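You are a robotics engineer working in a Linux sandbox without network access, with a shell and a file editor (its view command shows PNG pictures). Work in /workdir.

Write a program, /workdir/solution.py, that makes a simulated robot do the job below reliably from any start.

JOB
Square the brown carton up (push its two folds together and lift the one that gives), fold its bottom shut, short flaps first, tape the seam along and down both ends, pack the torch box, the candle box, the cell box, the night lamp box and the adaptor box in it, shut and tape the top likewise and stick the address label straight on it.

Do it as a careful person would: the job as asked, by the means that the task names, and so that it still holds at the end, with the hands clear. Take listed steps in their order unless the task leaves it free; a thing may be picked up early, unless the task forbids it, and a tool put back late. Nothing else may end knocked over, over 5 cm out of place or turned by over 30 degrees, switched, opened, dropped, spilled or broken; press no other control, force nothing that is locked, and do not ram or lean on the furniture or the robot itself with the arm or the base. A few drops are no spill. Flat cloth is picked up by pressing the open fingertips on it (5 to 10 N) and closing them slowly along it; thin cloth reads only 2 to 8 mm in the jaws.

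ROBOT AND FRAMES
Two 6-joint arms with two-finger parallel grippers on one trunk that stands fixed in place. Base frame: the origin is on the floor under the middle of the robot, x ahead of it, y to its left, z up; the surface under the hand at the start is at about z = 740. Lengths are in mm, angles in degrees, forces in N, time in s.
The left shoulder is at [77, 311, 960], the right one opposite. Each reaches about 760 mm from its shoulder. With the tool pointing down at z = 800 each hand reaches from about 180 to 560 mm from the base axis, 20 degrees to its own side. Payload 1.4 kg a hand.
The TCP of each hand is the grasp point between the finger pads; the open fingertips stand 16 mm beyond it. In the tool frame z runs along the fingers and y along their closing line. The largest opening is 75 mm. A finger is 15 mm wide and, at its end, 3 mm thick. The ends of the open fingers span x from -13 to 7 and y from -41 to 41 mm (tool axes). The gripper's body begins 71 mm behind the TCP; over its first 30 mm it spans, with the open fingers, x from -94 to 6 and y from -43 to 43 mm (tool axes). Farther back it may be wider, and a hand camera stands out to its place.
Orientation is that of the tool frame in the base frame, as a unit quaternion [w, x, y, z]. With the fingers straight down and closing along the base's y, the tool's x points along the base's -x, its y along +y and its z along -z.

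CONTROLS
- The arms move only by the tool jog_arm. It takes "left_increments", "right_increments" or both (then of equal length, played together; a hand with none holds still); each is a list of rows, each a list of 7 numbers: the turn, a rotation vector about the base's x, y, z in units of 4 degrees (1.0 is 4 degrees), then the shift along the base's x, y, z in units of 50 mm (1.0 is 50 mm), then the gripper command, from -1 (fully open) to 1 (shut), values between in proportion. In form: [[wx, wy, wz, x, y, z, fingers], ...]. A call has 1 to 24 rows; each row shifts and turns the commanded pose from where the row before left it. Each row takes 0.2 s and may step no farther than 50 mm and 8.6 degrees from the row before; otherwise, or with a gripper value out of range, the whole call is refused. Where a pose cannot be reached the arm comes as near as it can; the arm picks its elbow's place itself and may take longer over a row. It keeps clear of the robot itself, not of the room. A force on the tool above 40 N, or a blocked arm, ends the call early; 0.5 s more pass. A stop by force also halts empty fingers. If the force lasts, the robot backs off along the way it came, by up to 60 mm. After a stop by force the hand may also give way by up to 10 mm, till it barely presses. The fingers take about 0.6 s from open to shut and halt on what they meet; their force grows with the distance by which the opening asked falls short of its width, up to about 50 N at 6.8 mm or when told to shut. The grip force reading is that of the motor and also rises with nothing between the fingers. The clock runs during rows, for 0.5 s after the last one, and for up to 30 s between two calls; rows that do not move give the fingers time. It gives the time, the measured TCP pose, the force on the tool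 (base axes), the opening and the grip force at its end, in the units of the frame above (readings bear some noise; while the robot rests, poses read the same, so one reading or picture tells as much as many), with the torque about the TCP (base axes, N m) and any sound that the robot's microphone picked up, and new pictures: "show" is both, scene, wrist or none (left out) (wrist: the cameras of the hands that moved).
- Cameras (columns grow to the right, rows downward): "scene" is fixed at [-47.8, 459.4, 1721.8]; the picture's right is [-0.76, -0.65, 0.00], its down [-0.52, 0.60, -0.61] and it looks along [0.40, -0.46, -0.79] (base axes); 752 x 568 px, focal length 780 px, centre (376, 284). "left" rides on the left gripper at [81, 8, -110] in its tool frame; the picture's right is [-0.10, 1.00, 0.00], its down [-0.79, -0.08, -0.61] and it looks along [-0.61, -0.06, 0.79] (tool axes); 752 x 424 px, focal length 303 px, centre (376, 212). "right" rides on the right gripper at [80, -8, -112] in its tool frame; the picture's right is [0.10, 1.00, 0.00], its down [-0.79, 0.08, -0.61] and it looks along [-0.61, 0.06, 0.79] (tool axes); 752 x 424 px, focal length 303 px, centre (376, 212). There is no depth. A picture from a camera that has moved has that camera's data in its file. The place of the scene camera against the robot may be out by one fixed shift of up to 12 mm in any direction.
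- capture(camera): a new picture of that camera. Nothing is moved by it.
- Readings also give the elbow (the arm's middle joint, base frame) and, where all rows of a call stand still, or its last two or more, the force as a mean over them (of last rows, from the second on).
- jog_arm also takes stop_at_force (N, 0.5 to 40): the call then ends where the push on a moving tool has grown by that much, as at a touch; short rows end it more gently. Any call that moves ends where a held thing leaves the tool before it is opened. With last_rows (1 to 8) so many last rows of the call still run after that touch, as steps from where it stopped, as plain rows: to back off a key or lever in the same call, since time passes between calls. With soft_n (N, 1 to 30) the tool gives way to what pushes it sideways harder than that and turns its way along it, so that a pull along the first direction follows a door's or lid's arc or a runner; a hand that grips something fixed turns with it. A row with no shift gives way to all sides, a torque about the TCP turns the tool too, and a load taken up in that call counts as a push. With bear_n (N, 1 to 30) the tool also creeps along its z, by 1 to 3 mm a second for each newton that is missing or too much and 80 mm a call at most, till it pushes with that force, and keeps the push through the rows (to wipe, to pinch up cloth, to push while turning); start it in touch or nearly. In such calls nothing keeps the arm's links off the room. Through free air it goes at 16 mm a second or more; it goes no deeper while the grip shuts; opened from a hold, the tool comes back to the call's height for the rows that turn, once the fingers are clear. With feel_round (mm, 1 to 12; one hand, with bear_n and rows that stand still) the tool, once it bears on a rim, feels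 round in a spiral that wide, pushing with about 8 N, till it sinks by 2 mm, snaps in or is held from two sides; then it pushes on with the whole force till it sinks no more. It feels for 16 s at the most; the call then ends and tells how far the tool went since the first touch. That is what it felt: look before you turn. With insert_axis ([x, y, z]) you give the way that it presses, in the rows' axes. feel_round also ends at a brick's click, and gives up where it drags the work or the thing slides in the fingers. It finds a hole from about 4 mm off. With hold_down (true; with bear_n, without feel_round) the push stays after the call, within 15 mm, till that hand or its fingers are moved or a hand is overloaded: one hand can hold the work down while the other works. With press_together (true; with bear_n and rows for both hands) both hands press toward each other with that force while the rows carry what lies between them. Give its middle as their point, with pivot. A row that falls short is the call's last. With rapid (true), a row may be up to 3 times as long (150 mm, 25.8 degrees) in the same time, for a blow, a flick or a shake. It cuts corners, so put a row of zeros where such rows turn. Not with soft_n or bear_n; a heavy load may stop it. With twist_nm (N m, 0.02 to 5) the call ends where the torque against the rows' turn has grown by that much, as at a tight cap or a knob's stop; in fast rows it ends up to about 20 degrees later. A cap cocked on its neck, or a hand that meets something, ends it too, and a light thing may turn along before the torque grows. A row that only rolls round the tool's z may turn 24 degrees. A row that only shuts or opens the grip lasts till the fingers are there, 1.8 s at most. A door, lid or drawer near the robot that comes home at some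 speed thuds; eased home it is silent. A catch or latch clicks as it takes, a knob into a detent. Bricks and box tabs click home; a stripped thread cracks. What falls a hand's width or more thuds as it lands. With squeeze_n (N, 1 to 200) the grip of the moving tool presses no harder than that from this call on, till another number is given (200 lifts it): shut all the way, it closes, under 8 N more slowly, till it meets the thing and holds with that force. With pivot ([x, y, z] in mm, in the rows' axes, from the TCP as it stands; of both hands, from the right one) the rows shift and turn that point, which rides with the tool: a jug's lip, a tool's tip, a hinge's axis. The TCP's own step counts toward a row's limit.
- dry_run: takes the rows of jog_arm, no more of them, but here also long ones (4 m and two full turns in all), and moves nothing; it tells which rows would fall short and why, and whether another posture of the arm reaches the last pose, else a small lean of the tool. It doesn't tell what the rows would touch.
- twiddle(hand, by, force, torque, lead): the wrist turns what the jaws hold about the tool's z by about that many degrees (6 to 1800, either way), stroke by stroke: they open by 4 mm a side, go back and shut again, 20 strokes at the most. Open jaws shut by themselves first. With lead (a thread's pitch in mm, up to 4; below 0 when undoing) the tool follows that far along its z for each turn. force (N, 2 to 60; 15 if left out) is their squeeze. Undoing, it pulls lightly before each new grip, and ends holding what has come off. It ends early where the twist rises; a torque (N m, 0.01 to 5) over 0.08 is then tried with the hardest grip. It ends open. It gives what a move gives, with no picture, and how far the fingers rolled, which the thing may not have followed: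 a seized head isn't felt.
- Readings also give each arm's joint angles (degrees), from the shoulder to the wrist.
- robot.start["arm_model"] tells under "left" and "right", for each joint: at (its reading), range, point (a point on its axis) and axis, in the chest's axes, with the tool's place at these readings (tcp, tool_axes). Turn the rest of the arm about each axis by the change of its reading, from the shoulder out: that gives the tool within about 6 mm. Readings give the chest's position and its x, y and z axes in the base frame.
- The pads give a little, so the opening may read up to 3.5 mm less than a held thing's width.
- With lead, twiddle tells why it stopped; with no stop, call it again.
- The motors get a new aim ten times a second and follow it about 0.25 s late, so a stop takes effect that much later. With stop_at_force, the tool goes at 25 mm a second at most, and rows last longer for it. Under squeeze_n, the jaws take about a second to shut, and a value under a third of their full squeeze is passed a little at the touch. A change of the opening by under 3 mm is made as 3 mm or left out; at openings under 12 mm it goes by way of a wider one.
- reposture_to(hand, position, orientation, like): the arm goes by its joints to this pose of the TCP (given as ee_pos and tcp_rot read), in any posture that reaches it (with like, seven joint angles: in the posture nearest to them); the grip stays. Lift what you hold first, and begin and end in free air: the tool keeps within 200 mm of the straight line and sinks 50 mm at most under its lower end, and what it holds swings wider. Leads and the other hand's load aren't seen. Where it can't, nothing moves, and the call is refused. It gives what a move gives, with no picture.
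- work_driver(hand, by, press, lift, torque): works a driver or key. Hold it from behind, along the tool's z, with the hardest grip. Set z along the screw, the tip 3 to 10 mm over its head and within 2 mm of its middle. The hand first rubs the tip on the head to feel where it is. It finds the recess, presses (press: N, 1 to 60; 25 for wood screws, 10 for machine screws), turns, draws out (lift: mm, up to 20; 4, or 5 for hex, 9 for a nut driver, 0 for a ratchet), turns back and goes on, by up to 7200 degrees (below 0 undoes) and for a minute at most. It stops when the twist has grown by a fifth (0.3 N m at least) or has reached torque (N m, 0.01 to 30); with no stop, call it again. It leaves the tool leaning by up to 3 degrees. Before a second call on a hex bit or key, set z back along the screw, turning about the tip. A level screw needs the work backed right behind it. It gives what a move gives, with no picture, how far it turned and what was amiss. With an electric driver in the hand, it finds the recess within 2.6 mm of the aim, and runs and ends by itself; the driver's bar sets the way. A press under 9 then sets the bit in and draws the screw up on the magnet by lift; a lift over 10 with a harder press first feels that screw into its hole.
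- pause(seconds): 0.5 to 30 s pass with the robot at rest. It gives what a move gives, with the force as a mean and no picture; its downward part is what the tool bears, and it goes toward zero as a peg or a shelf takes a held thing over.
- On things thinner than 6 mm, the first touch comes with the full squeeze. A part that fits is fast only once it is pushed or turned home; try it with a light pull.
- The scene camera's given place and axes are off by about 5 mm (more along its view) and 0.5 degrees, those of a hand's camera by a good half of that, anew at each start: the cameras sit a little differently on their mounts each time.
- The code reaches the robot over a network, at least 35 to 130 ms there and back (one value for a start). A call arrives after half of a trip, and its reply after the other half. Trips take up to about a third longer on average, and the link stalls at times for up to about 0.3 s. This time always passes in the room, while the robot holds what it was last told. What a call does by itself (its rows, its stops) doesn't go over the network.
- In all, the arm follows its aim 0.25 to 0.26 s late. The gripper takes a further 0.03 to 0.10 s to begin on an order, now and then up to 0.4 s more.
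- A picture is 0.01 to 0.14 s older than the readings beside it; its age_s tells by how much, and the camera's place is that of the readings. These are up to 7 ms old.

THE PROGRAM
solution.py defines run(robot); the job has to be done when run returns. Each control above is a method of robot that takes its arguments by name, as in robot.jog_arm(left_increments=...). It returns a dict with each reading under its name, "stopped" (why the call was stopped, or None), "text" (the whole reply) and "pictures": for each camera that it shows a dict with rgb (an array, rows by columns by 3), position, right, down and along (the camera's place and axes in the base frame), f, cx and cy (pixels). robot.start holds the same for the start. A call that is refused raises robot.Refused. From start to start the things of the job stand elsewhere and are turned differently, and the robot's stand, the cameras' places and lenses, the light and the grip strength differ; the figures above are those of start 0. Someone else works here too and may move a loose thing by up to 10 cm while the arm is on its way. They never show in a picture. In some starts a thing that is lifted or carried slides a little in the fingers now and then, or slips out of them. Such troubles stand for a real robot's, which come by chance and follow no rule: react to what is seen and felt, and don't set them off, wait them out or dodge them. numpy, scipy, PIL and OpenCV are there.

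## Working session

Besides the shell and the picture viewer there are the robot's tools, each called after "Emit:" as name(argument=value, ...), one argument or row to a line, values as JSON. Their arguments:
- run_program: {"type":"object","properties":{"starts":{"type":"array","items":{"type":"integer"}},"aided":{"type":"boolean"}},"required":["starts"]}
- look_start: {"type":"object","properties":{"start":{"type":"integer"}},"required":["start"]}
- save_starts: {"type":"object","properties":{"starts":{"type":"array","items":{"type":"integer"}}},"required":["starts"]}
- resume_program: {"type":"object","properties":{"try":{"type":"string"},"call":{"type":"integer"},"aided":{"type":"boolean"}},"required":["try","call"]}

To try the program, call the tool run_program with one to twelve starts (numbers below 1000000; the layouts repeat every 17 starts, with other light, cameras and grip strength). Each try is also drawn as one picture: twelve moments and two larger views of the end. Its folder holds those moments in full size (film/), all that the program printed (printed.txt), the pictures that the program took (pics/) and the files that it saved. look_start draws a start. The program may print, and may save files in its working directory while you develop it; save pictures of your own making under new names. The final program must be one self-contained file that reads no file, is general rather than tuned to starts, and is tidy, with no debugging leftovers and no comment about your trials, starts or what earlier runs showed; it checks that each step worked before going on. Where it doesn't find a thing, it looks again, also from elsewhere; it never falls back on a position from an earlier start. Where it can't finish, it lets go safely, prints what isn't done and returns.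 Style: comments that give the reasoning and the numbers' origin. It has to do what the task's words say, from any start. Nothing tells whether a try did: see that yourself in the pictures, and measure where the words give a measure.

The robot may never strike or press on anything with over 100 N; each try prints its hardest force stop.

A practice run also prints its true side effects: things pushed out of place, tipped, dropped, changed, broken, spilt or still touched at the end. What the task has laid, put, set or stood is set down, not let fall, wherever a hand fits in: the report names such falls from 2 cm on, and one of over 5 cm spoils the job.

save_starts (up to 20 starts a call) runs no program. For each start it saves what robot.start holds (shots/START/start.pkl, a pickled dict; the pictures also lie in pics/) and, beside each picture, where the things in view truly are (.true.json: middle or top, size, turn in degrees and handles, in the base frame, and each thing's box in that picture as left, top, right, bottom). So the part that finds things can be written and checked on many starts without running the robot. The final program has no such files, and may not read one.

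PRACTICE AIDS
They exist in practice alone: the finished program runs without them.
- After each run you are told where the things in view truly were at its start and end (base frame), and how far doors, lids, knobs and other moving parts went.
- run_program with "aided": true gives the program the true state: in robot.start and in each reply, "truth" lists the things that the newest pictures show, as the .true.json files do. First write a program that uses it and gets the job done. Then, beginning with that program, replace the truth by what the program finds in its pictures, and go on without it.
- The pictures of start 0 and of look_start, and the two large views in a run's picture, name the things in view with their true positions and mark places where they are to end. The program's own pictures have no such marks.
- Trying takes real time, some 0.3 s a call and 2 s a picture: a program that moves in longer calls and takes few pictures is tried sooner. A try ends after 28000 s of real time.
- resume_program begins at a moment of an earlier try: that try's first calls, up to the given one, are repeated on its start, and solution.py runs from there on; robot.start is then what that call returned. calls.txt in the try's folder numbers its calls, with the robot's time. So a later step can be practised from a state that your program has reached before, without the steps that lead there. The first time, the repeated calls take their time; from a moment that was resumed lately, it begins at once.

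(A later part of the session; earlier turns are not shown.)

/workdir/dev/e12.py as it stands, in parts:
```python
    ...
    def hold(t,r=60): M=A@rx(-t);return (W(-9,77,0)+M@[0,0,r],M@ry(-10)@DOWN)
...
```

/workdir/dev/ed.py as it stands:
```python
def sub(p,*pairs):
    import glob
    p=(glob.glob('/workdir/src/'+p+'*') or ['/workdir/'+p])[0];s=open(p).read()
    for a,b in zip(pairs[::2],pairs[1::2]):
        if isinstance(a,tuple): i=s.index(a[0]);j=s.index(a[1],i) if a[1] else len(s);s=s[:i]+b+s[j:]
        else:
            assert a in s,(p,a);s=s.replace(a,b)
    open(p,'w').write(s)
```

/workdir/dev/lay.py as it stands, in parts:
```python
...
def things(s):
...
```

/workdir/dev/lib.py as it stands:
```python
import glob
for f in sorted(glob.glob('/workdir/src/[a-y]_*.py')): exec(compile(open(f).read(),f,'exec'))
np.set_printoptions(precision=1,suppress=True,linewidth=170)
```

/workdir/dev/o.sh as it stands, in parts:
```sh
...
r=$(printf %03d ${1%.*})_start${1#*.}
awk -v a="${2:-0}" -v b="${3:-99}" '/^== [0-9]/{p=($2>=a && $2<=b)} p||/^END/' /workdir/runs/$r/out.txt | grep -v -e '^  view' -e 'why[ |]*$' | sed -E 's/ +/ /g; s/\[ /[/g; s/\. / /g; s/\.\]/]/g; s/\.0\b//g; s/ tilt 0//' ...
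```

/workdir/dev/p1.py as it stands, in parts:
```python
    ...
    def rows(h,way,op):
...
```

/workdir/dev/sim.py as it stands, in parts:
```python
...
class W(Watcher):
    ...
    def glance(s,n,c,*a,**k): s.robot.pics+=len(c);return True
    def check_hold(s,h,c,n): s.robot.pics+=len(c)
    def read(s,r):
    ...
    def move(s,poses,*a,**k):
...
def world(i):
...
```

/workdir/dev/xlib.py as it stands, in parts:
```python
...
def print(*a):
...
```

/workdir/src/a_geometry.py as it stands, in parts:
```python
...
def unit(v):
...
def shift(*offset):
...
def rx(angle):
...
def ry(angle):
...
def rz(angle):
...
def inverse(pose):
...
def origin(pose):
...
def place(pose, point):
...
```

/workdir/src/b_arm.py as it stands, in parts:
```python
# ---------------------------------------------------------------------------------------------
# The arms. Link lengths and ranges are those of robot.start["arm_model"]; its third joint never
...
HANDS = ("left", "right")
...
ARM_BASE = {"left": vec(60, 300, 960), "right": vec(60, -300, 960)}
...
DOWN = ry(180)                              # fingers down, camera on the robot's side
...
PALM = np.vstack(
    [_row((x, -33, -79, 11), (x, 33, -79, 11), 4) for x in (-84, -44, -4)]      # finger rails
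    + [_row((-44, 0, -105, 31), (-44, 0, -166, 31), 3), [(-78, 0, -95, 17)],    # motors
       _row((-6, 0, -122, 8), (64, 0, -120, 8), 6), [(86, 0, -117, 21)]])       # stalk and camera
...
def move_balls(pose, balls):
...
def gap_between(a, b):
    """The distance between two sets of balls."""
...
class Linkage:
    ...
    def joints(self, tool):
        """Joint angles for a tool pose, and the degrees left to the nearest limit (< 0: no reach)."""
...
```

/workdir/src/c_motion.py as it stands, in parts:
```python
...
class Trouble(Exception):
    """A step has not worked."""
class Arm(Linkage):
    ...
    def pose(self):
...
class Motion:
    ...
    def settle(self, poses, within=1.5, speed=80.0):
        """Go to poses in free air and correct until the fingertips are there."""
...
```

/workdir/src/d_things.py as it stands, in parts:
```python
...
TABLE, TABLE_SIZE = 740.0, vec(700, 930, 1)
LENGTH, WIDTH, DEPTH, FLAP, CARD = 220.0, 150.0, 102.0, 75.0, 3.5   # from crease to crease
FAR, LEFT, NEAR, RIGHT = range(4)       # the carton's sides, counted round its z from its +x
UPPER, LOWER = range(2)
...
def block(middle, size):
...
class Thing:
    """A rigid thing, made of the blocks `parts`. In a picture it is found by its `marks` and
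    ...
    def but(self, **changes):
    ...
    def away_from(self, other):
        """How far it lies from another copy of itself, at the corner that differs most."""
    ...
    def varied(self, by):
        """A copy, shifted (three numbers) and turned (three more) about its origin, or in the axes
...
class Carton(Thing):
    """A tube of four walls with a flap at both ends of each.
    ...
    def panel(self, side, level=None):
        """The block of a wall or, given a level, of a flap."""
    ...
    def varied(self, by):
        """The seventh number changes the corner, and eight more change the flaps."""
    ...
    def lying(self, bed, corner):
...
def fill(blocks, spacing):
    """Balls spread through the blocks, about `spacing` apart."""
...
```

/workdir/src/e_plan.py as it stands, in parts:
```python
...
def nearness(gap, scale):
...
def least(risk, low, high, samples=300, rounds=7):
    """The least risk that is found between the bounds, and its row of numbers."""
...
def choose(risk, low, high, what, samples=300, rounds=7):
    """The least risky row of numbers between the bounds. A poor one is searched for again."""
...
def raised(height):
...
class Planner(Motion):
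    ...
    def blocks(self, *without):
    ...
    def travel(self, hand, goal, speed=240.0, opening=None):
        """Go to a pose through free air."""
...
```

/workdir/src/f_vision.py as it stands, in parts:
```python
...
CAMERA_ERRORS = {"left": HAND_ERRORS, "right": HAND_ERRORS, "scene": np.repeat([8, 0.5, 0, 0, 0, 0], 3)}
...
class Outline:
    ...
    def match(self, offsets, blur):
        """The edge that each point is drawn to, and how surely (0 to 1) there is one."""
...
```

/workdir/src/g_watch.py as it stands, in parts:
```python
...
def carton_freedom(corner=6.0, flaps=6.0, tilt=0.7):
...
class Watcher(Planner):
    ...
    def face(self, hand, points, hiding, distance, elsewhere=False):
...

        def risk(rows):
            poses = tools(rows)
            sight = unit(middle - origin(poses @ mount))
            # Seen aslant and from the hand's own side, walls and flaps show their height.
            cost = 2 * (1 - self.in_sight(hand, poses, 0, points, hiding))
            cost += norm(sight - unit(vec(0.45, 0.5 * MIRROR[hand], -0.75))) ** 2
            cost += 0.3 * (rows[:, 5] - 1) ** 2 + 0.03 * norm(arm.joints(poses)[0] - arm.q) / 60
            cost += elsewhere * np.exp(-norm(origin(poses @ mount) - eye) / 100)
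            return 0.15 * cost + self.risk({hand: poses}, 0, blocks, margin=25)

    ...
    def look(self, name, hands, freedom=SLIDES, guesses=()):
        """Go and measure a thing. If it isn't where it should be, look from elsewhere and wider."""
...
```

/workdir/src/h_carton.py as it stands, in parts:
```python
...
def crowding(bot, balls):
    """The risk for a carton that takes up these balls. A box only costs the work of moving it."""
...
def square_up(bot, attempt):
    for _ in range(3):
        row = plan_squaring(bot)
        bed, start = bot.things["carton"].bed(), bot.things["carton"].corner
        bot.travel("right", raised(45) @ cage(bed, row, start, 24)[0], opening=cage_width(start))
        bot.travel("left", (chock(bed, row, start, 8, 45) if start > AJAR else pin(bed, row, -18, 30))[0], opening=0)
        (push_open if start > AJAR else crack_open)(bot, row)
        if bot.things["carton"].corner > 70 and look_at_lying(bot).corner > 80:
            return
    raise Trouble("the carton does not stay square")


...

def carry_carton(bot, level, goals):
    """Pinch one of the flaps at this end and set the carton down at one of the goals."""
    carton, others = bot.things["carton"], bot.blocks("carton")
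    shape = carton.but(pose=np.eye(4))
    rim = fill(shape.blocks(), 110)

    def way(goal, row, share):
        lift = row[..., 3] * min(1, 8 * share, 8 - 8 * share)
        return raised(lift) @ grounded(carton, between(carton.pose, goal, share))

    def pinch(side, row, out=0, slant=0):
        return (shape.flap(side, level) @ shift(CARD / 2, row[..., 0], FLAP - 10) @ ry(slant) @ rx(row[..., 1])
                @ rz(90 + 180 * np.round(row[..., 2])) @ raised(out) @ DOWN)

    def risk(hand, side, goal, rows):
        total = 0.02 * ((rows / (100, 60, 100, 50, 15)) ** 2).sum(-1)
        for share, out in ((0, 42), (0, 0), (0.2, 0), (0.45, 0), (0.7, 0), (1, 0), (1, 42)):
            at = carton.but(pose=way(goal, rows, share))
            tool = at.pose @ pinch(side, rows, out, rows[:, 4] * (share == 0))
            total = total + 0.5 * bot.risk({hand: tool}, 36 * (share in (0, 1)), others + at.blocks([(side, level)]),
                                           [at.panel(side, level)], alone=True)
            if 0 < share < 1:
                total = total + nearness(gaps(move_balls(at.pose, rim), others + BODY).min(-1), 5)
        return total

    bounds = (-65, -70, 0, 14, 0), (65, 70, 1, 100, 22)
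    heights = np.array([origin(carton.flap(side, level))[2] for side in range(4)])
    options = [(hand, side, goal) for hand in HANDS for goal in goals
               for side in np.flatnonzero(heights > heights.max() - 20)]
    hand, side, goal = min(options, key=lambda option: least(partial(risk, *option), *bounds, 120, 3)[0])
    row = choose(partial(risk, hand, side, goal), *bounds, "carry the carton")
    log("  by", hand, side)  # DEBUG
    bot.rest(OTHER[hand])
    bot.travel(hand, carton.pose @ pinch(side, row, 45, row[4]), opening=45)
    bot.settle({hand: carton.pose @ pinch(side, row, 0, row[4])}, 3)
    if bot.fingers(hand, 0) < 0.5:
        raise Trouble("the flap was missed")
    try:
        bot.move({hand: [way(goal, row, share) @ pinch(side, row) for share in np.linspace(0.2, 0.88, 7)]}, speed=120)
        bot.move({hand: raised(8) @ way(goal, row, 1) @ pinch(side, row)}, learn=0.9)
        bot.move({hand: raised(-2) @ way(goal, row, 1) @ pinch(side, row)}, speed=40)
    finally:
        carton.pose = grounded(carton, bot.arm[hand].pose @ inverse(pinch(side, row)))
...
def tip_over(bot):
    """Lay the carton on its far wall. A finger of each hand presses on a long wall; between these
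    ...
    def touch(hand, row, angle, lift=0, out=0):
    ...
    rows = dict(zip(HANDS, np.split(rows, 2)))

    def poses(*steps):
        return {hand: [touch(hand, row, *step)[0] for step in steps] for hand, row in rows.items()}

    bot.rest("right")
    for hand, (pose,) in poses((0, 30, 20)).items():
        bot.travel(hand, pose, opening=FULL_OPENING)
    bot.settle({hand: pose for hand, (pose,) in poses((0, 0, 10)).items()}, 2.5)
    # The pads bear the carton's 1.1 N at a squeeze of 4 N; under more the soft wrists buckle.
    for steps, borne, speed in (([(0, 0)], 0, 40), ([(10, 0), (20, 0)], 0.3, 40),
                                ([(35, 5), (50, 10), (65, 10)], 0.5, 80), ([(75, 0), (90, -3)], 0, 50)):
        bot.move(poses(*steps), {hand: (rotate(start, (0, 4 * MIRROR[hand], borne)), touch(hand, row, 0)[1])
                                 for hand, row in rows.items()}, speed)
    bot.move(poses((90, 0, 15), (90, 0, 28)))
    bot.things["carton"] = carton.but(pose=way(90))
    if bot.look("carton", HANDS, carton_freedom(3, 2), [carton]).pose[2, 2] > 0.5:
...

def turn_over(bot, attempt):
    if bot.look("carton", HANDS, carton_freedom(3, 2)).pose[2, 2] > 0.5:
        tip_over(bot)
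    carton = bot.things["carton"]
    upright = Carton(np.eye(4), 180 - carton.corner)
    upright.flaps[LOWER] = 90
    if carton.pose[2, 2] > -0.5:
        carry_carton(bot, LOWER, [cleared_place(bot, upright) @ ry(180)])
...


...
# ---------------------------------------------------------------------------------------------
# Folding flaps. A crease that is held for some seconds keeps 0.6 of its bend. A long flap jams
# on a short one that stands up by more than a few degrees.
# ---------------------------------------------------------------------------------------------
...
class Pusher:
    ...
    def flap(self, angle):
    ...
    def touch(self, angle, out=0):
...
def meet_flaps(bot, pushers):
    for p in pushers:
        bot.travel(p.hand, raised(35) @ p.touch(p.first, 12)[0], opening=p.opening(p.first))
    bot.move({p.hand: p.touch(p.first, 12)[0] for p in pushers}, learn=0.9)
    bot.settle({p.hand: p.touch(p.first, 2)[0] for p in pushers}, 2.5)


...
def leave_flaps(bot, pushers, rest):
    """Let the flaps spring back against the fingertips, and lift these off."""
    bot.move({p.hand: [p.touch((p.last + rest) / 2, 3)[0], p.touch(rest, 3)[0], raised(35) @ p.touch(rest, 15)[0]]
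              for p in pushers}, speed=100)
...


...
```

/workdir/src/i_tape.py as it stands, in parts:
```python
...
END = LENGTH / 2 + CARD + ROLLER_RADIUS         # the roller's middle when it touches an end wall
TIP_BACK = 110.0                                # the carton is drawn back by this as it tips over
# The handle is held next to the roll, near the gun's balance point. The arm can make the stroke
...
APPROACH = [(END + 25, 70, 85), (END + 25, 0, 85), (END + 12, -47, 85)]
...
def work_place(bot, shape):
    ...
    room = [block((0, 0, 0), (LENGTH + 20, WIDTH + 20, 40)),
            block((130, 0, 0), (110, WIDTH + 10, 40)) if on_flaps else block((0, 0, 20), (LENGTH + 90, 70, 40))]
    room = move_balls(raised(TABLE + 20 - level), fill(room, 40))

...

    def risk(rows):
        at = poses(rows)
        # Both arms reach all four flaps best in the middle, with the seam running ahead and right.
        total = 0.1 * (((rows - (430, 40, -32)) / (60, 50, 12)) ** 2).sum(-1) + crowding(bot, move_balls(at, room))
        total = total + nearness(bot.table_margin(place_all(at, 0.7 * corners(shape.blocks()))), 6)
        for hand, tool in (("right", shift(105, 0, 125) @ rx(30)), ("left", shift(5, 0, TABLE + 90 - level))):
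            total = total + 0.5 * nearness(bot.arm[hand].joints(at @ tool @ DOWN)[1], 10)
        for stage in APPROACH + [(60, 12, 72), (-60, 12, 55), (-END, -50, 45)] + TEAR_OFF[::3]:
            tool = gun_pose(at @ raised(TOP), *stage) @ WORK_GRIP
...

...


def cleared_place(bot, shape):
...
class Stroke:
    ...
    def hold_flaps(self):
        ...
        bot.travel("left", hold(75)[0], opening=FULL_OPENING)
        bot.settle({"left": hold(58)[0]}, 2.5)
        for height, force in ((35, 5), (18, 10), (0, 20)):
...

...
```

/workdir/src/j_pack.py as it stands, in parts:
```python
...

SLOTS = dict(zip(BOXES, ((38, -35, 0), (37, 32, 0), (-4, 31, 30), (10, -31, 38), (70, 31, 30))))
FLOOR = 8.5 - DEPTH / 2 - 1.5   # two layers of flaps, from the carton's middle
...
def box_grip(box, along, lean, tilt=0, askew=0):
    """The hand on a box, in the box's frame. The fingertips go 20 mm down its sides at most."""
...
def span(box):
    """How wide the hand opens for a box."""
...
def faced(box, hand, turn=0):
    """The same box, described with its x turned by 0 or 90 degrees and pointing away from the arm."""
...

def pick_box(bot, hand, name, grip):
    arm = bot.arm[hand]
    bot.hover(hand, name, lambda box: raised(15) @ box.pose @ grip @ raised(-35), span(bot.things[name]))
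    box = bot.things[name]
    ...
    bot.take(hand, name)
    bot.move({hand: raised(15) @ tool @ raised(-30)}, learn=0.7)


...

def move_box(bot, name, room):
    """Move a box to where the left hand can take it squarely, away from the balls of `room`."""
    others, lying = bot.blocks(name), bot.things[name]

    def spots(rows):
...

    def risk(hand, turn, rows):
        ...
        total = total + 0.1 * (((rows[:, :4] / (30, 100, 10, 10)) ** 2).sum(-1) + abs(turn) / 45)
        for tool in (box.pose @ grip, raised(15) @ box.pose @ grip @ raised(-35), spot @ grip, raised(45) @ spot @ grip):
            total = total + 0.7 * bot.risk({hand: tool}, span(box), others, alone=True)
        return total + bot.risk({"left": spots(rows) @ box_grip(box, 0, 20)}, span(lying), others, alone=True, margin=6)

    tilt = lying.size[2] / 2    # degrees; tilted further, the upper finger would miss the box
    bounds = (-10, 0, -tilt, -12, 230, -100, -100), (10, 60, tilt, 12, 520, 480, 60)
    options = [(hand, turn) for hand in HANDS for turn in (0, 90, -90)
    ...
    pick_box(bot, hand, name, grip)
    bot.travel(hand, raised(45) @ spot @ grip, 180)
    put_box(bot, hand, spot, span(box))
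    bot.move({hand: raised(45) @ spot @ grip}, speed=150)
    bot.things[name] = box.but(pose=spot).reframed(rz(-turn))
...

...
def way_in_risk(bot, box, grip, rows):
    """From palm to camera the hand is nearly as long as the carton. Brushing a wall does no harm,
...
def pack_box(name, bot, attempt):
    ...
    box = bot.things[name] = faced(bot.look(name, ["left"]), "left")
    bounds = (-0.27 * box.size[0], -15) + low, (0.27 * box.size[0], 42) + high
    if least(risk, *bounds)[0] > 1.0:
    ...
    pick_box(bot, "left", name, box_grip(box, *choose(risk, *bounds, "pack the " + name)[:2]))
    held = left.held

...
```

View /tmp/m.png

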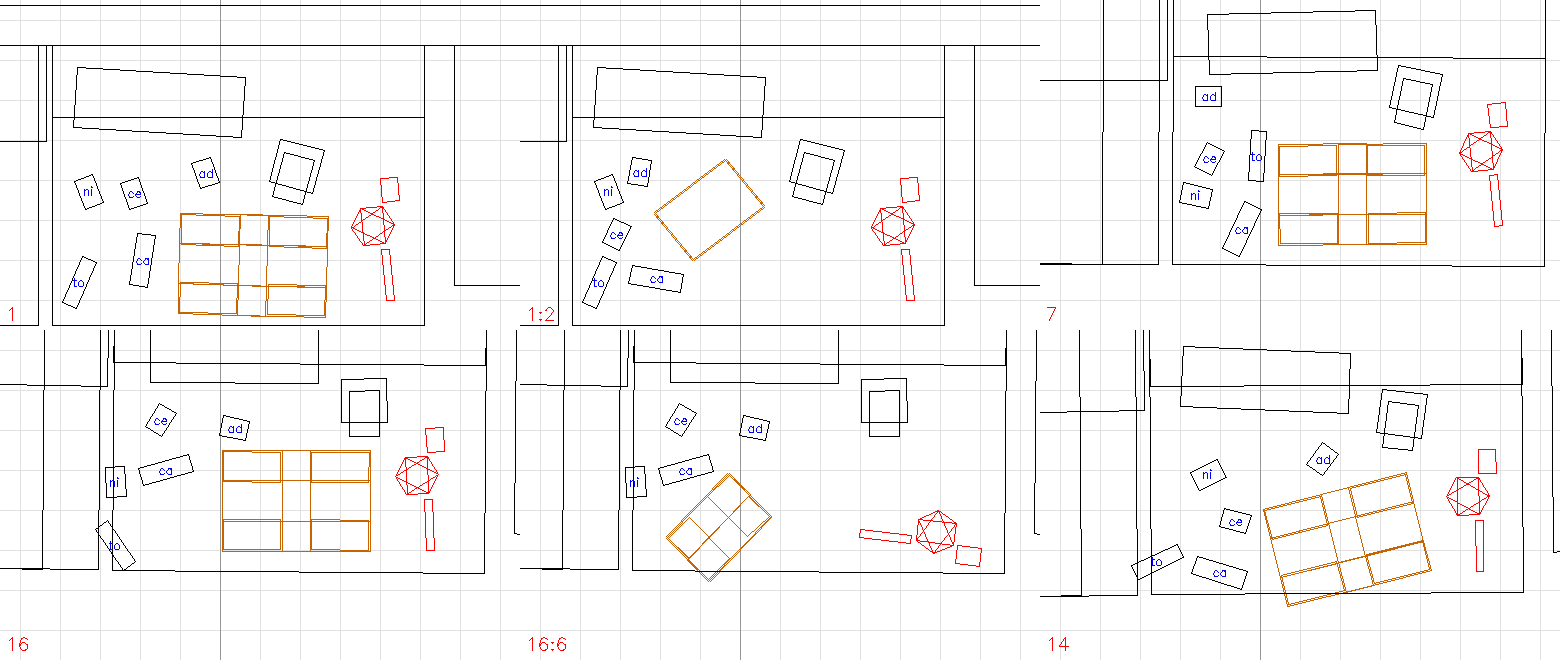

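```bash
cd /workdir && export OMP_NUM_THREADS=1 OPENBLAS_NUM_THREADS=1 && cat > /tmp/e.py <<'E'
exec(open('/workdir/dev/ed.py').read())
sub('i_',('        # Both arms reach all four','        total = total + nearness(bot.table_margin'),'''        # Both arms reach all four flaps best in the middle, with the seam running ahead and right;
        # but the gun must not be drawn across the left arm.
        total = 0.1 * (((rows - (425, 15, -32)) / (60, 60, 12)) ** 2).sum(-1) + crowding(bot, move_balls(at, room))
        total = total + nearness(place(inverse(at), ARM_BASE["left"])[..., 1] + 130, 30)
''',('        for hand, tool in (("right", shift(105','        for stage in APPROACH'),'''        # The longest reach is to the far flap, or down into the carton when it stands upright.
        hand, tool = ("right", shift(105, 0, 135) @ rx(25)) if on_flaps else ("left", shift(10, 0, 40))
        total = total + nearness(bot.arm[hand].joints(at @ tool @ DOWN)[1], 10)
''')
sub('j_','(10, -31, 38)','(55, -31, 38)','0.27 * box.size[0], -15','20, -15','(0.27 * box.size[0], 42)','(12 + box.size[0] / 6, 42)',
'''def move_box(bot, name, room):
    """Move a box to where the left hand can take it squarely, away from the balls of `room`."""''','''def move_box(bot, name, room, lean=40):
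    """Move a box away from the balls of `room`, to where the left hand can take it with this lean."""''',
'''        return total + bot.risk({"left": spots(rows) @ box_grip(box, 0, 20)}, span(lying), others, alone=True, margin=6)''',
'''        return total + sum(0.5 * bot.risk({"left": tool}, span(lying), others, alone=True, margin=6)
                           for tool in at_and_over(spots(rows) @ box_grip(box, 0, lean)))''',
'for tool in (box.pose @ grip, raised(15) @ box.pose @ grip @ raised(-35), spot @ grip, raised(45) @ spot @ grip):','for tool in at_and_over(box.pose @ grip) + at_and_over(spot @ grip):',
'230, -100, -100), (10, 60, tilt, 12, 520, 480, 60)','230, -150, -100), (10, 60, tilt, 12, 680, 480, 60)',
'def pick_box(','''def at_and_over(tool):
    """The pose of a grip, and the one from which it is approached."""
    return tool, raised(25) @ tool @ raised(-25)


def pick_box(''',
'lambda box: raised(15) @ box.pose @ grip @ raised(-35)','lambda box: at_and_over(box.pose @ grip)[1]',
'raised(15) @ tool @ raised(-30)','at_and_over(tool)[1]',
'bot.travel(hand, raised(45) @ spot @ grip, 180)','bot.travel(hand, at_and_over(spot @ grip)[1], 180)','bot.move({hand: raised(45) @ spot @ grip}','bot.move({hand: at_and_over(spot @ grip)[1]}',
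('    def risk(rows):\n        grip = box_grip(box, *rows.T[:2])','    held = left.held'),'''    def packing(rows):
        return 0.15 * (rows[:, 0] / 30) ** 2 + way_in_risk(bot, box, box_grip(box, *rows.T[:2]), rows[:, 2:])

    def picking_too(rows):
        return packing(rows) + sum(bot.risk({"left": tool}, span(box), bot.blocks(name))
                                   for tool in at_and_over(box.pose @ box_grip(box, *rows.T[:2])))

    box = bot.things[name] = faced(bot.look(name, ["left"]), "left")
    bounds = (-20, -15) + low, (12 + box.size[0] / 6, 42) + high
    value, row = least(packing, *bounds)
    if least(picking_too, *bounds)[0] > value + 0.5:
        move_box(bot, name, fill(bot.things["carton"].blocks(), 110), row[1])
        box = bot.things[name]
    pick_box(bot, "left", name, box_grip(box, *choose(picking_too, *bounds, "pack the " + name)[:2]))
''')
sub('h_','raised(35) @ p.touch(rest, 15)[0]]','raised(15) @ p.touch(rest, 15)[0] @ raised(-20)]')
E
python /tmp/e.py; (timeout 1500 python dev/sim.py 16,1,7,14,0,2,3,4,5,6,8,9,10,11,12,13,15 --over 13 > /tmp/all.txt 2>&1 &) ; sleep 575; cat /tmp/all.txt | cut -c1-130
```

```text
1 1 standing it up: no room to carry the carton sim 129s calls 69 pics 16 cpu 21s 
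     stand the carton  risk 1.41 (crowding4:5 | | | | | | arm:10 | |) 
     carry the carton  risk 5.45 (| joint:-4 arm:10 refusal3:-1 refusal2:-1 | joint:-2 | refusal2:1 | | | |)
7 5 packing the torch box: no room to reach the torch box sim 392s calls 200 pics 46 cpu 40s 
     !! IK tip_over 354 left [ 19.8  65.2  25.8  50.7  33.9 -19.1] -6.7 
     reach the torch box  risk 4.18 (risk10:11 risk150:189 | palm:-5 | palm:-2 | | | |)
16 ok sim 784s calls 421 pics 126 cpu 91s 
     turn the carton over  risk 2.52 (| | | | | finger:-3 |) 
     !! IK tip_over 354 left [ 23.   65.3  25.8  41.9  46.7 -15.3] -0.9 
     reach the cell box  risk 1.99 (risk8:1 risk150:-40 | | | | | | joint:2)
14 ok sim 819s calls 440 pics 131 cpu 79s 
     !! IK tip_over 354 left [ 18.6  64.6  25.8  53.7  34.7 -22.2] -7.1
0 ok sim 829s calls 449 pics 133 cpu 80s 
     fold the flaps  risk 2.16 (| | | | | | risk0.05:0 risk0.05:0 | | | | risk2:3) 
     !! IK tip_over 354 left [ 19.6  65.   25.8  51.5  34.1 -19.1] -6.5
2 ok sim 748s calls 403 pics 122 cpu 72s 
     !! IK tip_over 354 left [ 21.7  65.5  25.8  48.6  34.1 -18.9] -7.0
3 ok sim 712s calls 388 pics 120 cpu 65s 
     !! IK tip_over 354 left [ 18.8  64.7  25.8  53.1  34.6 -21.6] -7.0
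4 ok sim 716s calls 390 pics 121 cpu 69s 
     !! IK carry_carton 305 left [ 33.9  43.1  25.8  75.1  91.7 -14. ] -9.0 
     !! IK tip_over 354 left [ 15.2  64.1  25.8  59.2  32.6 -26.6] -7.1
5 ok sim 708s calls 389 pics 120 cpu 70s 
     !! IK tip_over 354 left [ 19.4  64.9  25.8  52.3  34.3 -21.9] -7.2
6 ok sim 803s calls 430 pics 129 cpu 81s 
     !! IK tip_over 354 left [ 20.4  65.   25.8  50.7  34.8 -18.6] -6.5
8 ok sim 715s calls 382 pics 118 cpu 60s 
     carry the carton  risk 1.40 (| joint:-1 refusal2:2 | joint:1 | | | | |) 
     !! IK tip_over 354 left [ 15.5  63.6  25.8  60.7  34.  -26.8] -6.9
10 ok sim 752s calls 408 pics 125 cpu 75s 
     !! IK tip_over 354 left [ 21.8  65.5  25.8  47.4  35.1 -14.9] 0.1 
     pack the adaptor box  risk 1.35 (rim:9 | rim:3 rim:3 rim:2 | | | arm:10 |)
9 ok sim 860s calls 460 pics 135 cpu 92s 
     !! IK tip_over 354 left [ 20.6  65.3  25.8  49.2  35.1 -18.5] -6.9
11 ok sim 764s calls 417 pics 126 cpu 83s 
     !! IK tip_over 354 left [ 18.9  64.7  25.8  53.3  34.3 -22.1] -7.1
12 ok sim 730s calls 396 pics 122 cpu 75s 
     !! IK carry_carton 305 left [ 36.2  43.9  25.8  73.1  93.7 -12. ] -10.5 
     !! IK tip_over 354 left [ 18.8  64.8  25.8  52.9  34.2 -22. ] -7.1
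```

```bash
cd /workdir && export OMP_NUM_THREADS=1 OPENBLAS_NUM_THREADS=1 && sleep 45; tail -5 /tmp/all.txt | cut -c1-130; grep "plan square\|plan stand\|plan carry\| by " /tmp/sim_1.txt | cut -c1-120; cat > /tmp/g.py <<'E'
import sys
__name__='x'
exec(open('/workdir/dev/sim.py').read());sys.modules['x']=sys.modules['__main__'];OUT=open('/dev/null','w')
class Done(Exception): pass
def choose(risk,low,high,what,*a): raise Done(least(risk,low,high)[0],risk.args[0][0])
def f(a):
    b=world(5);b.things={'carton':Carton(np.eye(4)).lying(shift(a[0],a[1],TABLE)@rz(a[2]),90)};goal=shift(425,15,866)@rz(-32)
    try: carry_carton(b,UPPER,[goal])
    except Done as e: return '%4.1f%s'%(min(e.args[0],9),e.args[1])
with Pool(2) as p:
  for x in (340,360,380,400): print(x,' | '.join(' '.join(p.map(f,[(x,y,yaw) for y in (-80,0,80,160)])) for yaw in (-25,0,25)))
E
python /tmp/g.py
```

```text
     !! IK tip_over 354 left [ 18.8  64.8  25.8  52.9  34.2 -22. ] -7.1
13 ok sim 750s calls 412 pics 124 cpu 83s 
     !! IK tip_over 354 left [ 18.7  64.8  25.8  53.3  33.5 -22.5] -7.1
15 ok sim 830s calls 441 pics 131 cpu 99s 
     !! IK tip_over 354 left [ 23.   65.7  25.8  47.6  34.6 -18.5] -7.1
  plan square up [ 17.1  -3.7  20.8  -3.4   5.3 114.8  40.3 -20.3] risk 0.60
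  plan stand the carton [414.8  59.  -39. ] risk 1.41
  by left 0
  by left 0
  plan stand the carton [416.6  57.6 -39.2] risk 1.12
  plan square up [ 17.   -2.   24.8 -10.   -4.8] risk 0.08
  plan square up [ 1.8 -1.4  0.  -4.9  4.6] risk 0.04
  plan stand the carton [416.   58.5 -39.1] risk 1.11
  plan carry the carton [-65.   11.7   0.5  84.6   9.6] risk 5.45
340  1.2l  9.0l  9.0l  9.0l |  2.3l  9.0l  9.0l  9.0l |  9.0l  9.0l  9.0l  9.0l
360  0.3l  9.0l  7.1l  8.3l |  0.5l  6.4l  8.8l  9.0l |  2.5l  2.8l  2.5l  0.5l
380  0.1l  6.4l  3.6l  2.9l |  0.1l  0.7l  2.1l  9.0l |  0.6l  0.3l  0.1l  0.1l
400  0.1l  2.6l  3.8l  1.5l |  0.1l  0.1l  0.4l  9.0l |  0.1l  0.1l  0.1l  0.0l
```

```bash
cd /workdir && export OMP_NUM_THREADS=1 OPENBLAS_NUM_THREADS=1 && cat > /tmp/e.py <<'E'
exec(open('/workdir/dev/ed.py').read())
sub('i_','TIP_BACK = 110.0','TIP_BACK = 140.0','block((130, 0, 0), (110, WIDTH + 10, 40))','block((115, 0, 0), (80, WIDTH + 10, 40))',
'''    room = move_balls(raised(TABLE + 20 - level), fill(room, 40))''','''    room = np.vstack([move_balls(raised(TABLE + 20 - level), fill(room, 40)), fill(shape.blocks()[1::3], 80)])''')
sub('j_','''        return total + sum(0.5 * bot.risk({"left": tool}, span(lying), others, alone=True, margin=6)
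                           for tool in at_and_over(spots(rows) @ box_grip(box, 0, lean)))''','''        for tool in at_and_over(spots(rows) @ box_grip(box, 0, lean)):
            total = total + 0.5 * (bot.risk({"left": tool}, span(lying), others, alone=True, margin=6)
                                   + nearness(gap_between(move_balls(tool, PALM), room), 10))
        return total''')
sub('g_','''    def check_hold''','''    def confirm_carton(self):
        """With the hands about to touch the carton, make sure that nobody has moved it meanwhile."""
        before = self.things["carton"]
        if self.glance("carton", CAMERA_ERRORS, carton_freedom(1, 2)) and self.things["carton"].away_from(before) > 12:
            raise Trouble("the carton has been moved")
        self.things["carton"] = before

    def check_hold''')
sub('h_','''def carry_carton(bot, level, goals):
    """Pinch one of the flaps at this end and set the carton down at one of the goals."""''','''def carry_carton(bot, level, goals):
    """Pinch one of the flaps at this end and set the carton down at one of the goals. If no hand
    can turn a lying carton that far, it is stood up where it is."""''',
('    options = [(hand, side, goal) for hand','    row = choose(partial(risk, hand, side'),'''    options = [(0, goal) for goal in goals]
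    if abs(carton.pose[2, 2]) < 0.5:
        hinge = unit(np.cross(carton.pose[:3, 2], goals[0][:3, 2]))
        options.append((0.7, Thing(carton.pose, []).varied(np.r_[0, 0, 0, 90 * hinge]).pose))
    _, hand, side, goal = min(((cost + least(partial(risk, hand, side, goal), *bounds, 120, 3)[0], hand, side, goal)
                               for cost, goal in options for hand in HANDS
                               for side in np.flatnonzero(heights > heights.max() - 20)), key=lambda o: o[0])
''','''    bot.settle({hand: carton.pose @ pinch(side, row, 0, row[4])}, 3)''','''    bot.confirm_carton()
    bot.settle({hand: carton.pose @ pinch(side, row, 0, row[4])}, 3)''','(0.45, 0), (0.7, 0), (1, 0)','(0.45, 0), (0.8, 0), (1, 0)',
('def turn_over','# ------------------------------------------------------------------------------------------'+'---\n# Folding flaps'),'''def bring_to_work(bot, both_ways):
    """Carry the open carton to its work place, if it isn't there. The bare tube is the same
    `both_ways` round."""
    for _ in range(3):
        carton = bot.things["carton"]
        if carton.pose[2, 2] > 0.5 and carton.pose[0, 0] - 0.6 * carton.pose[1, 0] < 0:
            carton.pose, carton.flaps = carton.pose @ rz(180), np.roll(carton.flaps, 2, 1)
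        goal = cleared_place(bot, carton.but(pose=np.eye(4)))
        if carton.away_from(carton.but(pose=goal)) < 35:
            return
        carry_carton(bot, UPPER, [goal, goal @ rz(180)])
        bot.look("carton", HANDS, carton_freedom())
    raise Trouble("the carton does not stand in its place")


def stand_up(bot, attempt):
    if attempt:
        bot.look("carton", HANDS, carton_freedom())
    bring_to_work(bot)


def turn_over(bot, attempt):
    if bot.look("carton", HANDS, carton_freedom(3, 2)).flaps[UPPER].min() > 45:
        if bot.things["carton"].pose[2, 2] > 0.5:
            tip_over(bot)
        carton = bot.things["carton"]       # from here on its top flaps are the upper ones
        bot.things["carton"] = carton.but(pose=carton.pose @ ry(180), corner=180 - carton.corner,
                                          flaps=carton.flaps[::-1, [NEAR, LEFT, FAR, RIGHT]])
    bring_to_work(bot)


''','''def bring_to_work(bot, both_ways):
    """Carry the open carton to its work place, if it isn't there. The bare tube is the same
    `both_ways` round."""''','''def bring_to_work(bot):
    """Carry the empty carton to its work place, if it isn't there. It is the same both ways round."""''',
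'''        (push_open if start''','''        bot.confirm_carton()
        (push_open if start''','''    bot.settle({hand: pose for hand, (pose,) in poses((0, 0, 10))''','''    bot.confirm_carton()
    bot.settle({hand: pose for hand, (pose,) in poses((0, 0, 10))''','''    bot.move({p.hand: p.touch(p.first, 12)[0] for p in pushers}, learn=0.9)''','''    if len(pushers) == 2:
        bot.confirm_carton()
    bot.move({p.hand: p.touch(p.first, 12)[0] for p in pushers}, learn=0.9)''')
sub('i_','''        bot.settle({"left": hold(58)[0]}, 2.5)''','''        bot.confirm_carton()
        bot.settle({"left": hold(58)[0]}, 2.5)''')
E
python /tmp/e.py; timeout 570 python dev/sim.py 16,1,7,8 --over 13 | cut -c1-130
```

```text
1 ok sim 780s calls 422 pics 161 cpu 83s 
     !! IK tip_over 362 left [ 13.4  61.5  25.8  71.5  37.1 -31.7] -6.3
16 ok sim 803s calls 429 pics 158 cpu 94s 
     turn the carton over  risk 1.93 (| | | | | finger:-2 |)
8 ok sim 713s calls 390 pics 154 cpu 67s
7 ok sim 808s calls 436 pics 160 cpu 83s
```

```bash
cd /workdir && cat > /tmp/e.py <<'E'
exec(open('/workdir/dev/ed.py').read())
sub('h_','flaps=carton.flaps[::-1, [NEAR, LEFT, FAR, RIGHT]])','flaps=np.repeat([[0.0], [90.0]], 4, 1))','def carry_carton(bot, level, goals)','def carry_carton(bot, goals)','one of the flaps at this end','one of the upper flaps','shape.flap(side, level) @ shift(CARD','shape.flap(side) @ shift(CARD','at.blocks([(side, level)])','at.blocks([(side, UPPER)])','[at.panel(side, level)]','[at.panel(side, UPPER)]','origin(carton.flap(side, level))','origin(carton.flap(side))','carry_carton(bot, UPPER, [goal','carry_carton(bot, [goal')
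E
python /tmp/e.py; cat > dev/s.py <<'E'
"""summary of a run: python dev/s.py 49 : troubles, robot remarks, bad sightings"""
import sys,glob,re
for d in sorted(glob.glob('/workdir/runs/%03d_start*'%int(sys.argv[1]))):
    L=open(d+'/out.txt').read().split('\n');step='s';o=[];last=''
    for l in L:
        l=re.sub(r'\.(0?)(?=[ \]])','',' '.join(l.split())).replace('[ ','[')
        if l.startswith('=='): step=l.split()[1];last=l[l.index('call'):]
        m=re.match(r'see #(\d+) (.*?) (\d\.\d\d) .*?(?:err (\[.*?\])|$)',l)
        if m and 0<float(m[3]):
            e=max(abs(float(x)) for x in m[4][1:-1].split()) if m[4] else 0
            if (float(m[3])<=.7 and not held) or e>7: o.append(f'{step}:#{m[1]} {m[2][:5]} {m[3]} e{e:.0f}')
        elif l.startswith(('!!','>>')) and 'stopped in row' not in l[:26]+'x'*9 or l.startswith('>>'): o.append(step+':'+l.replace('TROUBLE ','').replace('stopped in row','row')[:110])
        held=l.startswith('held')
    E=[i for i,l in enumerate(L) if l.startswith('END')]
    print(d.split('_start')[1],last,'\n'.join(L[E[0]:]).strip() if E else 'NO END',*['\n    '+x for x in o[:int(sys.argv[2]) if len(sys.argv)>2 else 14]])
E
python dev/s.py 48; python dev/build.py debug --tries 3
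```

```text
5 call 293 t=482 cpu=14 END 5 packing the torch box: the torch box is not where it was 
    5:#297 torch 0.68 e7 
    5:>> 313 row 9 (left hand): the arm was blocked (hand on something outside); the commanded pose is now the measu 
    5:#329 torch 0.71 e9 
    5:#332 torch 0.70 e6 
    5:!! the torch box is not where it was
```

Emit:
run_program(
  starts=[22,31,33,18],
  aided=true,
)

```text
start 22: the program ran to its end; ended at 226 s after 170 calls; force stops 3, the hardest at 40 N; side effects: none; picture: runs/049_start22/film.png
truly, at the start (base frame, mm): brown carton middle [410.0, 35.0, 742.0], turned -90.0 degrees; torch box middle [402.0, 399.0, 759.0], turned -8.0 degrees; brown carton inside top [365.0, 35.0, 818.0], turned -90.0 degrees; candle box middle [284.0, 288.0, 755.0], turned 93.0 degrees; cell box middle [648.0, 256.0, 752.0], turned -21.0 degrees; night lamp box middle [490.0, 240.0, 760.0], turned -4.0 degrees; adaptor box middle [606.0, 55.0, 760.0], turned -100.0 degrees; address label middle [630.0, -210.0, 815.0], turned -90.0 degrees; leaking battery middle [375.0, 530.0, 771.0], turned -90.0 degrees; lantern hood middle [455.0, 680.0, 874.0], turned -90.0 degrees; lantern globe middle [455.0, 680.0, 834.0], turned -90.0 degrees; reflector middle [455.0, 680.0, 820.0], turned -90.0 degrees; lamp unit middle [455.0, 680.0, 821.0], turned -90.0 degrees; red tape gun middle [439.0, -351.0, 769.0], turned 2.0 degrees; screw collar middle [455.0, 680.0, 797.0], turned -90.0 degrees; lantern base middle [455.0, 680.0, 766.0], turned -90.0 degrees
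truly, at the end (base frame, mm): brown carton middle [431.0, 87.0, 742.0], turned -80.0 degrees; torch box middle [402.0, 399.0, 759.0], turned -8.0 degrees; brown carton inside top [387.0, 79.0, 818.0], turned -80.0 degrees; candle box middle [284.0, 288.0, 755.0], turned 93.0 degrees; cell box middle [648.0, 256.0, 752.0], turned -21.0 degrees; night lamp box middle [489.0, 245.0, 760.0], turned 3.0 degrees; adaptor box middle [606.0, 55.0, 760.0], turned -100.0 degrees; address label middle [630.0, -210.0, 815.0], turned -90.0 degrees; red tape gun middle [439.0, -351.0, 769.0], turned 2.0 degrees; leaking battery middle [375.0, 530.0, 771.0], turned -90.0 degrees; brown carton left bottom flap middle [340.0, 113.0, 775.0], turned to -0.1 degrees (shut 90.0, open 0.0); brown carton left wall middle [424.0, 128.0, 775.0], turned to 23.4 degrees (shut 90.0, open 0.0); brown carton back bottom flap middle [368.0, -64.0, 805.0], turned to 0.9 degrees (shut 90.0, open 0.0); brown carton right bottom flap middle [380.0, -105.0, 772.0], turned to 0.3 degrees (shut 90.0, open 0.0); brown carton left top flap middle [507.0, 143.0, 775.0], turned to 0.3 degrees (shut 90.0, open 0.0); lantern hood middle [455.0, 680.0, 874.0], turned -90.0 degrees
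truly, parts that move: brown carton right bottom flap turns from 90 (shut) to 0 (open) degrees: -0 at the start, -0.1 to 0.3 on the way, 0.3 at the end; brown carton right wall turns from 90 (shut) to 0 (open) degrees: 2 at the start, 2 to 77.2 on the way, 23.4 at the end; brown carton back bottom flap turns from 90 (shut) to 0 (open) degrees: 0 at the start, 0 to 2.1 on the way, 0.9 at the end; brown carton back wall turns from 90 (shut) to 0 (open) degrees: 178 at the start, 102.8 to 178 on the way, 156.6 at the end; brown carton back top flap turns from 90 (shut) to 0 (open) degrees: 0 at the start, 0 to 0 on the way, 0 at the end; brown carton left top flap turns from 90 (shut) to 0 (open) degrees: 0 at the start, 0 to 0.3 on the way, 0.3 at the end; brown carton left wall turns from 90 (shut) to 0 (open) degrees: 2 at the start, 2 to 77.2 on the way, 23.4 at the end; brown carton left bottom flap turns from 90 (shut) to 0 (open) degrees: 0 at the start, -0.2 to 0 on the way, -0.1 at the end

start 31: the program ran to its end; ended at 480 s after 303 calls; force stops 0; side effects: none; picture: runs/049_start31/film.png
truly, at the start (base frame, mm): brown carton middle [402.0, -146.0, 742.0], turned -76.0 degrees; torch box middle [368.0, 253.0, 759.0], turned -65.0 degrees; brown carton inside top [359.0, -157.0, 818.0], turned -76.0 degrees; candle box middle [340.0, 99.0, 755.0], turned -108.0 degrees; cell box middle [467.0, 59.0, 752.0], turned 74.0 degrees; night lamp box middle [583.0, 125.0, 760.0], turned -64.0 degrees; adaptor box middle [621.0, -159.0, 760.0], turned 144.0 degrees; address label middle [704.0, -354.0, 815.0], turned -98.0 degrees; brown carton back bottom flap middle [352.0, -313.0, 751.0], turned to 0.0 degrees (shut 90.0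, open 0.0); brown carton front bottom flap middle [316.0, -168.0, 742.0], turned to 0.0 degrees (shut 90.0, open 0.0); brown carton left bottom flap middle [311.0, -133.0, 748.0], turned to 0.0 degrees (shut 90.0, open 0.0); leaking battery middle [425.0, 380.0, 771.0], turned -90.0 degrees; brown carton right bottom flap middle [364.0, -346.0, 744.0], turned to -0.0 degrees (shut 90.0, open 0.0); brown carton back wall middle [438.0, -292.0, 751.0], turned to 178.0 degrees (shut 90.0, open 0.0); brown carton left wall middle [393.0, -112.0, 748.0], turned to 2.0 degrees (shut 90.0, open 0.0); lantern hood middle [505.0, 530.0, 874.0], turned -90.0 degrees
truly, at the end (base frame, mm): brown carton middle [459.0, 22.0, 866.0], turned -53.0 degrees; torch box middle [368.0, 253.0, 759.0], turned -65.0 degrees; brown carton inside top [520.0, 68.0, 911.0], turned -53.0 degrees; candle box middle [568.0, 240.0, 755.0], turned 25.0 degrees; cell box middle [651.0, 196.0, 752.0], turned -160.0 degrees; adaptor box middle [621.0, -159.0, 760.0], turned 144.0 degrees; address label middle [704.0, -354.0, 815.0], turned -98.0 degrees; brown carton left bottom flap middle [476.0, 127.0, 915.0], turned to 86.7 degrees (shut 90.0, open 0.0); brown carton left wall middle [453.0, 158.0, 866.0], turned to 90.3 degrees (shut 90.0, open 0.0); lantern hood middle [505.0, 530.0, 874.0], turned -90.0 degrees; leaking battery middle [425.0, 380.0, 771.0], turned -90.0 degrees; brown carton back bottom flap middle [561.0, 99.0, 944.0], turned to 43.3 degrees (shut 90.0, open 0.0); lantern globe middle [505.0, 530.0, 834.0], turned -90.0 degrees; reflector middle [505.0, 530.0, 820.0], turned -90.0 degrees; brown carton front bottom flap middle [444.0, 11.0, 951.0], turned to -28.6 degrees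 (shut 90.0, open 0.0); lamp unit middle [505.0, 530.0, 821.0], turned -90.0 degrees
truly, parts that move: brown carton back bottom flap turns from 90 (shut) to 0 (open) degrees: 0 at the start, -9.3 to 81.2 on the way, 43.3 at the end; brown carton front bottom flap turns from 90 (shut) to 0 (open) degrees: 0 at the start, -51.5 to 27 on the way, -28.6 at the end; brown carton left bottom flap turns from 90 (shut) to 0 (open) degrees: 0 at the start, 0 to 141.5 on the way, 86.7 at the end; brown carton right bottom flap turns from 90 (shut) to 0 (open) degrees: -0 at the start, -0.3 to 153.8 on the way, 92.4 at the end; brown carton back wall turns from 90 (shut) to 0 (open) degrees: 178 at the start, 45 to 178 on the way, 89.7 at the end; brown carton left wall turns from 90 (shut) to 0 (open) degrees: 2 at the start, 2 to 93.1 on the way, 90.3 at the end; brown carton right wall turns from 90 (shut) to 0 (open) degrees: 2 at the start, 2 to 135 on the way, 90.3 at the end; brown carton back top flap turns from 90 (shut) to 0 (open) degrees: 0 at the start, 0 to 19.3 on the way, 8.3 at the end

start 33: the program ran to its end; ended at 466 s after 276 calls; force stops 0; side effects: parcel back is still touched; picture: runs/049_start33/film.png
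truly, at the start (base frame, mm): brown carton middle [510.0, -115.0, 742.0], turned -90.0 degrees; torch box middle [398.0, 259.0, 759.0], turned 34.0 degrees; brown carton inside top [465.0, -115.0, 818.0], turned -90.0 degrees; candle box middle [586.0, 135.0, 755.0], turned -74.0 degrees; cell box middle [710.0, 148.0, 752.0], turned -31.0 degrees; night lamp box middle [556.0, 259.0, 760.0], turned 3.0 degrees; adaptor box middle [691.0, -37.0, 760.0], turned -101.0 degrees; address label middle [730.0, -360.0, 815.0], turned -90.0 degrees; brown carton back bottom flap middle [421.0, -265.0, 751.0], turned to 0.0 degrees (shut 90.0, open 0.0); brown carton front bottom flap middle [421.0, -115.0, 742.0], turned to 0.0 degrees (shut 90.0, open 0.0); brown carton right bottom flap middle [425.0, -300.0, 744.0], turned to -0.0 degrees (shut 90.0, open 0.0); brown carton left bottom flap middle [425.0, -80.0, 748.0], turned to 0.0 degrees (shut 90.0, open 0.0); brown carton back wall middle [510.0, -265.0, 751.0], turned to 178.0 degrees (shut 90.0, open 0.0); brown carton right wall middle [510.0, -300.0, 744.0], turned to 2.0 degrees (shut 90.0, open 0.0); brown carton left wall middle [510.0, -80.0, 748.0], turned to 2.0 degrees (shut 90.0, open 0.0); lantern hood middle [555.0, 530.0, 874.0], turned -90.0 degrees
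truly, at the end (base frame, mm): brown carton middle [339.0, -133.0, 871.0], turned 78.0 degrees; torch box middle [398.0, 259.0, 759.0], turned 34.0 degrees; brown carton inside top [254.0, -116.0, 889.0], turned 78.0 degrees; candle box middle [602.0, 163.0, 755.0], turned -57.0 degrees; cell box middle [710.0, 148.0, 752.0], turned -31.0 degrees; night lamp box middle [556.0, 259.0, 760.0], turned 3.0 degrees; adaptor box middle [691.0, -37.0, 760.0], turned -101.0 degrees; address label middle [730.0, -360.0, 815.0], turned -90.0 degrees; brown carton front bottom flap middle [324.0, -137.0, 957.0], turned to -21.1 degrees (shut 90.0, open 0.0); brown carton left bottom flap middle [239.0, -185.0, 889.0], turned to 85.8 degrees (shut 90.0, open 0.0); brown carton left wall middle [245.0, -222.0, 839.0], turned to 87.4 degrees (shut 90.0, open 0.0); brown carton back bottom flap middle [191.0, -97.0, 908.0], turned to 32.7 degrees (shut 90.0, open 0.0); brown carton left top flap middle [273.0, -221.0, 759.0], turned to 0.8 degrees (shut 90.0, open 0.0); brown carton right bottom flap middle [269.0, -41.0, 895.0], turned to 91.3 degrees (shut 90.0, open 0.0); leaking battery middle [475.0, 380.0, 771.0], turned -90.0 degrees; brown carton front top flap middle [368.0, -133.0, 787.0], turned to -0.1 degrees (shut 90.0, open 0.0)
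truly, parts that move: brown carton back bottom flap turns from 90 (shut) to 0 (open) degrees: 0 at the start, -7.4 to 69.6 on the way, 32.7 at the end; brown carton front bottom flap turns from 90 (shut) to 0 (open) degrees: 0 at the start, -48.2 to 21.3 on the way, -21.1 at the end; brown carton right bottom flap turns from 90 (shut) to 0 (open) degrees: -0 at the start, -0.2 to 153.6 on the way, 91.3 at the end; brown carton left bottom flap turns from 90 (shut) to 0 (open) degrees: 0 at the start, 0 to 143 on the way, 85.8 at the end; brown carton back wall turns from 90 (shut) to 0 (open) degrees: 178 at the start, 45 to 178 on the way, 92.6 at the end; brown carton right wall turns from 90 (shut) to 0 (open) degrees: 2 at the start, 2 to 135 on the way, 87.4 at the end; brown carton left wall turns from 90 (shut) to 0 (open) degrees: 2 at the start, 2 to 94 on the way, 87.4 at the end; brown carton back top flap turns from 90 (shut) to 0 (open) degrees: 0 at the start, 0 to 19.2 on the way, 7 at the end

start 18: the program ran to its end; ended at 1463 s after 925 calls; force stops 3, the hardest at 45 N; side effects: none; picture: runs/049_start18/film.png
truly, at the start (base frame, mm): brown carton middle [285.0, -4.0, 742.0], turned -91.0 degrees; torch box middle [236.0, 354.0, 759.0], turned -23.0 degrees; brown carton inside top [241.0, -3.0, 818.0], turned -91.0 degrees; candle box middle [294.0, 196.0, 755.0], turned -8.0 degrees; cell box middle [460.0, 220.0, 752.0], turned -161.0 degrees; night lamp box middle [463.0, 332.0, 760.0], turned -158.0 degrees; adaptor box middle [513.0, 43.0, 760.0], turned 20.0 degrees; address label middle [503.0, -177.0, 815.0], turned -105.0 degrees; brown carton left wall middle [286.0, 31.0, 748.0], turned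 to 2.0 degrees (shut 90.0, open 0.0); brown carton back wall middle [283.0, -154.0, 751.0], turned to 178.0 degrees (shut 90.0, open 0.0); brown carton front bottom flap middle [196.0, -3.0, 742.0], turned to 0.0 degrees (shut 90.0, open 0.0); brown carton left bottom flap middle [201.0, 32.0, 748.0], turned to 0.0 degrees (shut 90.0, open 0.0); brown carton front top flap middle [374.0, -5.0, 742.0], turned to 0.0 degrees (shut 90.0, open 0.0); brown carton left top flap middle [371.0, 30.0, 748.0], turned to 0.0 degrees (shut 90.0, open 0.0); brown carton back bottom flap middle [194.0, -153.0, 751.0], turned to 0.0 degrees (shut 90.0, open 0.0); brown carton back top flap middle [372.0, -155.0, 751.0], turned to 0.0 degrees (shut 90.0, open 0.0)
truly, at the end (base frame, mm): brown carton middle [468.0, -75.0, 792.0], turned 151.0 degrees; torch box middle [516.0, -55.0, 766.0], turned -24.0 degrees; candle box middle [554.0, 4.0, 762.0], turned -29.0 degrees; cell box middle [511.0, 21.0, 787.0], turned 152.0 degrees; night lamp box middle [539.0, -73.0, 805.0], turned 155.0 degrees; adaptor box middle [581.0, -14.0, 799.0], turned -29.0 degrees; address label middle [503.0, -177.0, 815.0], turned -105.0 degrees; red tape gun middle [320.0, -396.0, 769.0], turned 43.0 degrees; brown carton front top flap middle [464.0, -81.0, 881.0], turned to -11.1 degrees (shut 90.0, open 0.0); leaking battery middle [275.0, 530.0, 771.0], turned -90.0 degrees; scrap tray middle [425.0, 515.0, 755.0], turned -93.0 degrees; lantern hood middle [355.0, 680.0, 874.0], turned -90.0 degrees; label feeder middle [529.0, -184.0, 777.0], turned -105.0 degrees; brown carton back top flap middle [546.0, 75.0, 878.0], turned to -23.0 degrees (shut 90.0, open 0.0); brown carton right top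 flap middle [439.0, 30.0, 842.0], turned to 85.0 degrees (shut 90.0, open 0.0); lantern globe middle [355.0, 680.0, 834.0], turned -90.0 degrees
truly, parts that move: brown carton left wall turns from 90 (shut) to 0 (open) degrees: 2 at the start, 2 to 98.8 on the way, 88 at the end; brown carton back wall turns from 90 (shut) to 0 (open) degrees: 178 at the start, 45 to 178 on the way, 92 at the end; brown carton front bottom flap turns from 90 (shut) to 0 (open) degrees: 0 at the start, -2.8 to 90.4 on the way, 90 at the end; brown carton left bottom flap turns from 90 (shut) to 0 (open) degrees: 0 at the start, -0.7 to 146.9 on the way, 89.7 at the end; brown carton front top flap turns from 90 (shut) to 0 (open) degrees: 0 at the start, -27.8 to 2.1 on the way, -11.1 at the end; brown carton left top flap turns from 90 (shut) to 0 (open) degrees: 0 at the start, -4.6 to 100.8 on the way, 59 at the end; brown carton back bottom flap turns from 90 (shut) to 0 (open) degrees: 0 at the start, -8.7 to 90.4 on the way, 90 at the end; brown carton back top flap turns from 90 (shut) to 0 (open) degrees: 0 at the start, -43.1 to 8.9 on the way, -23 at the end
```

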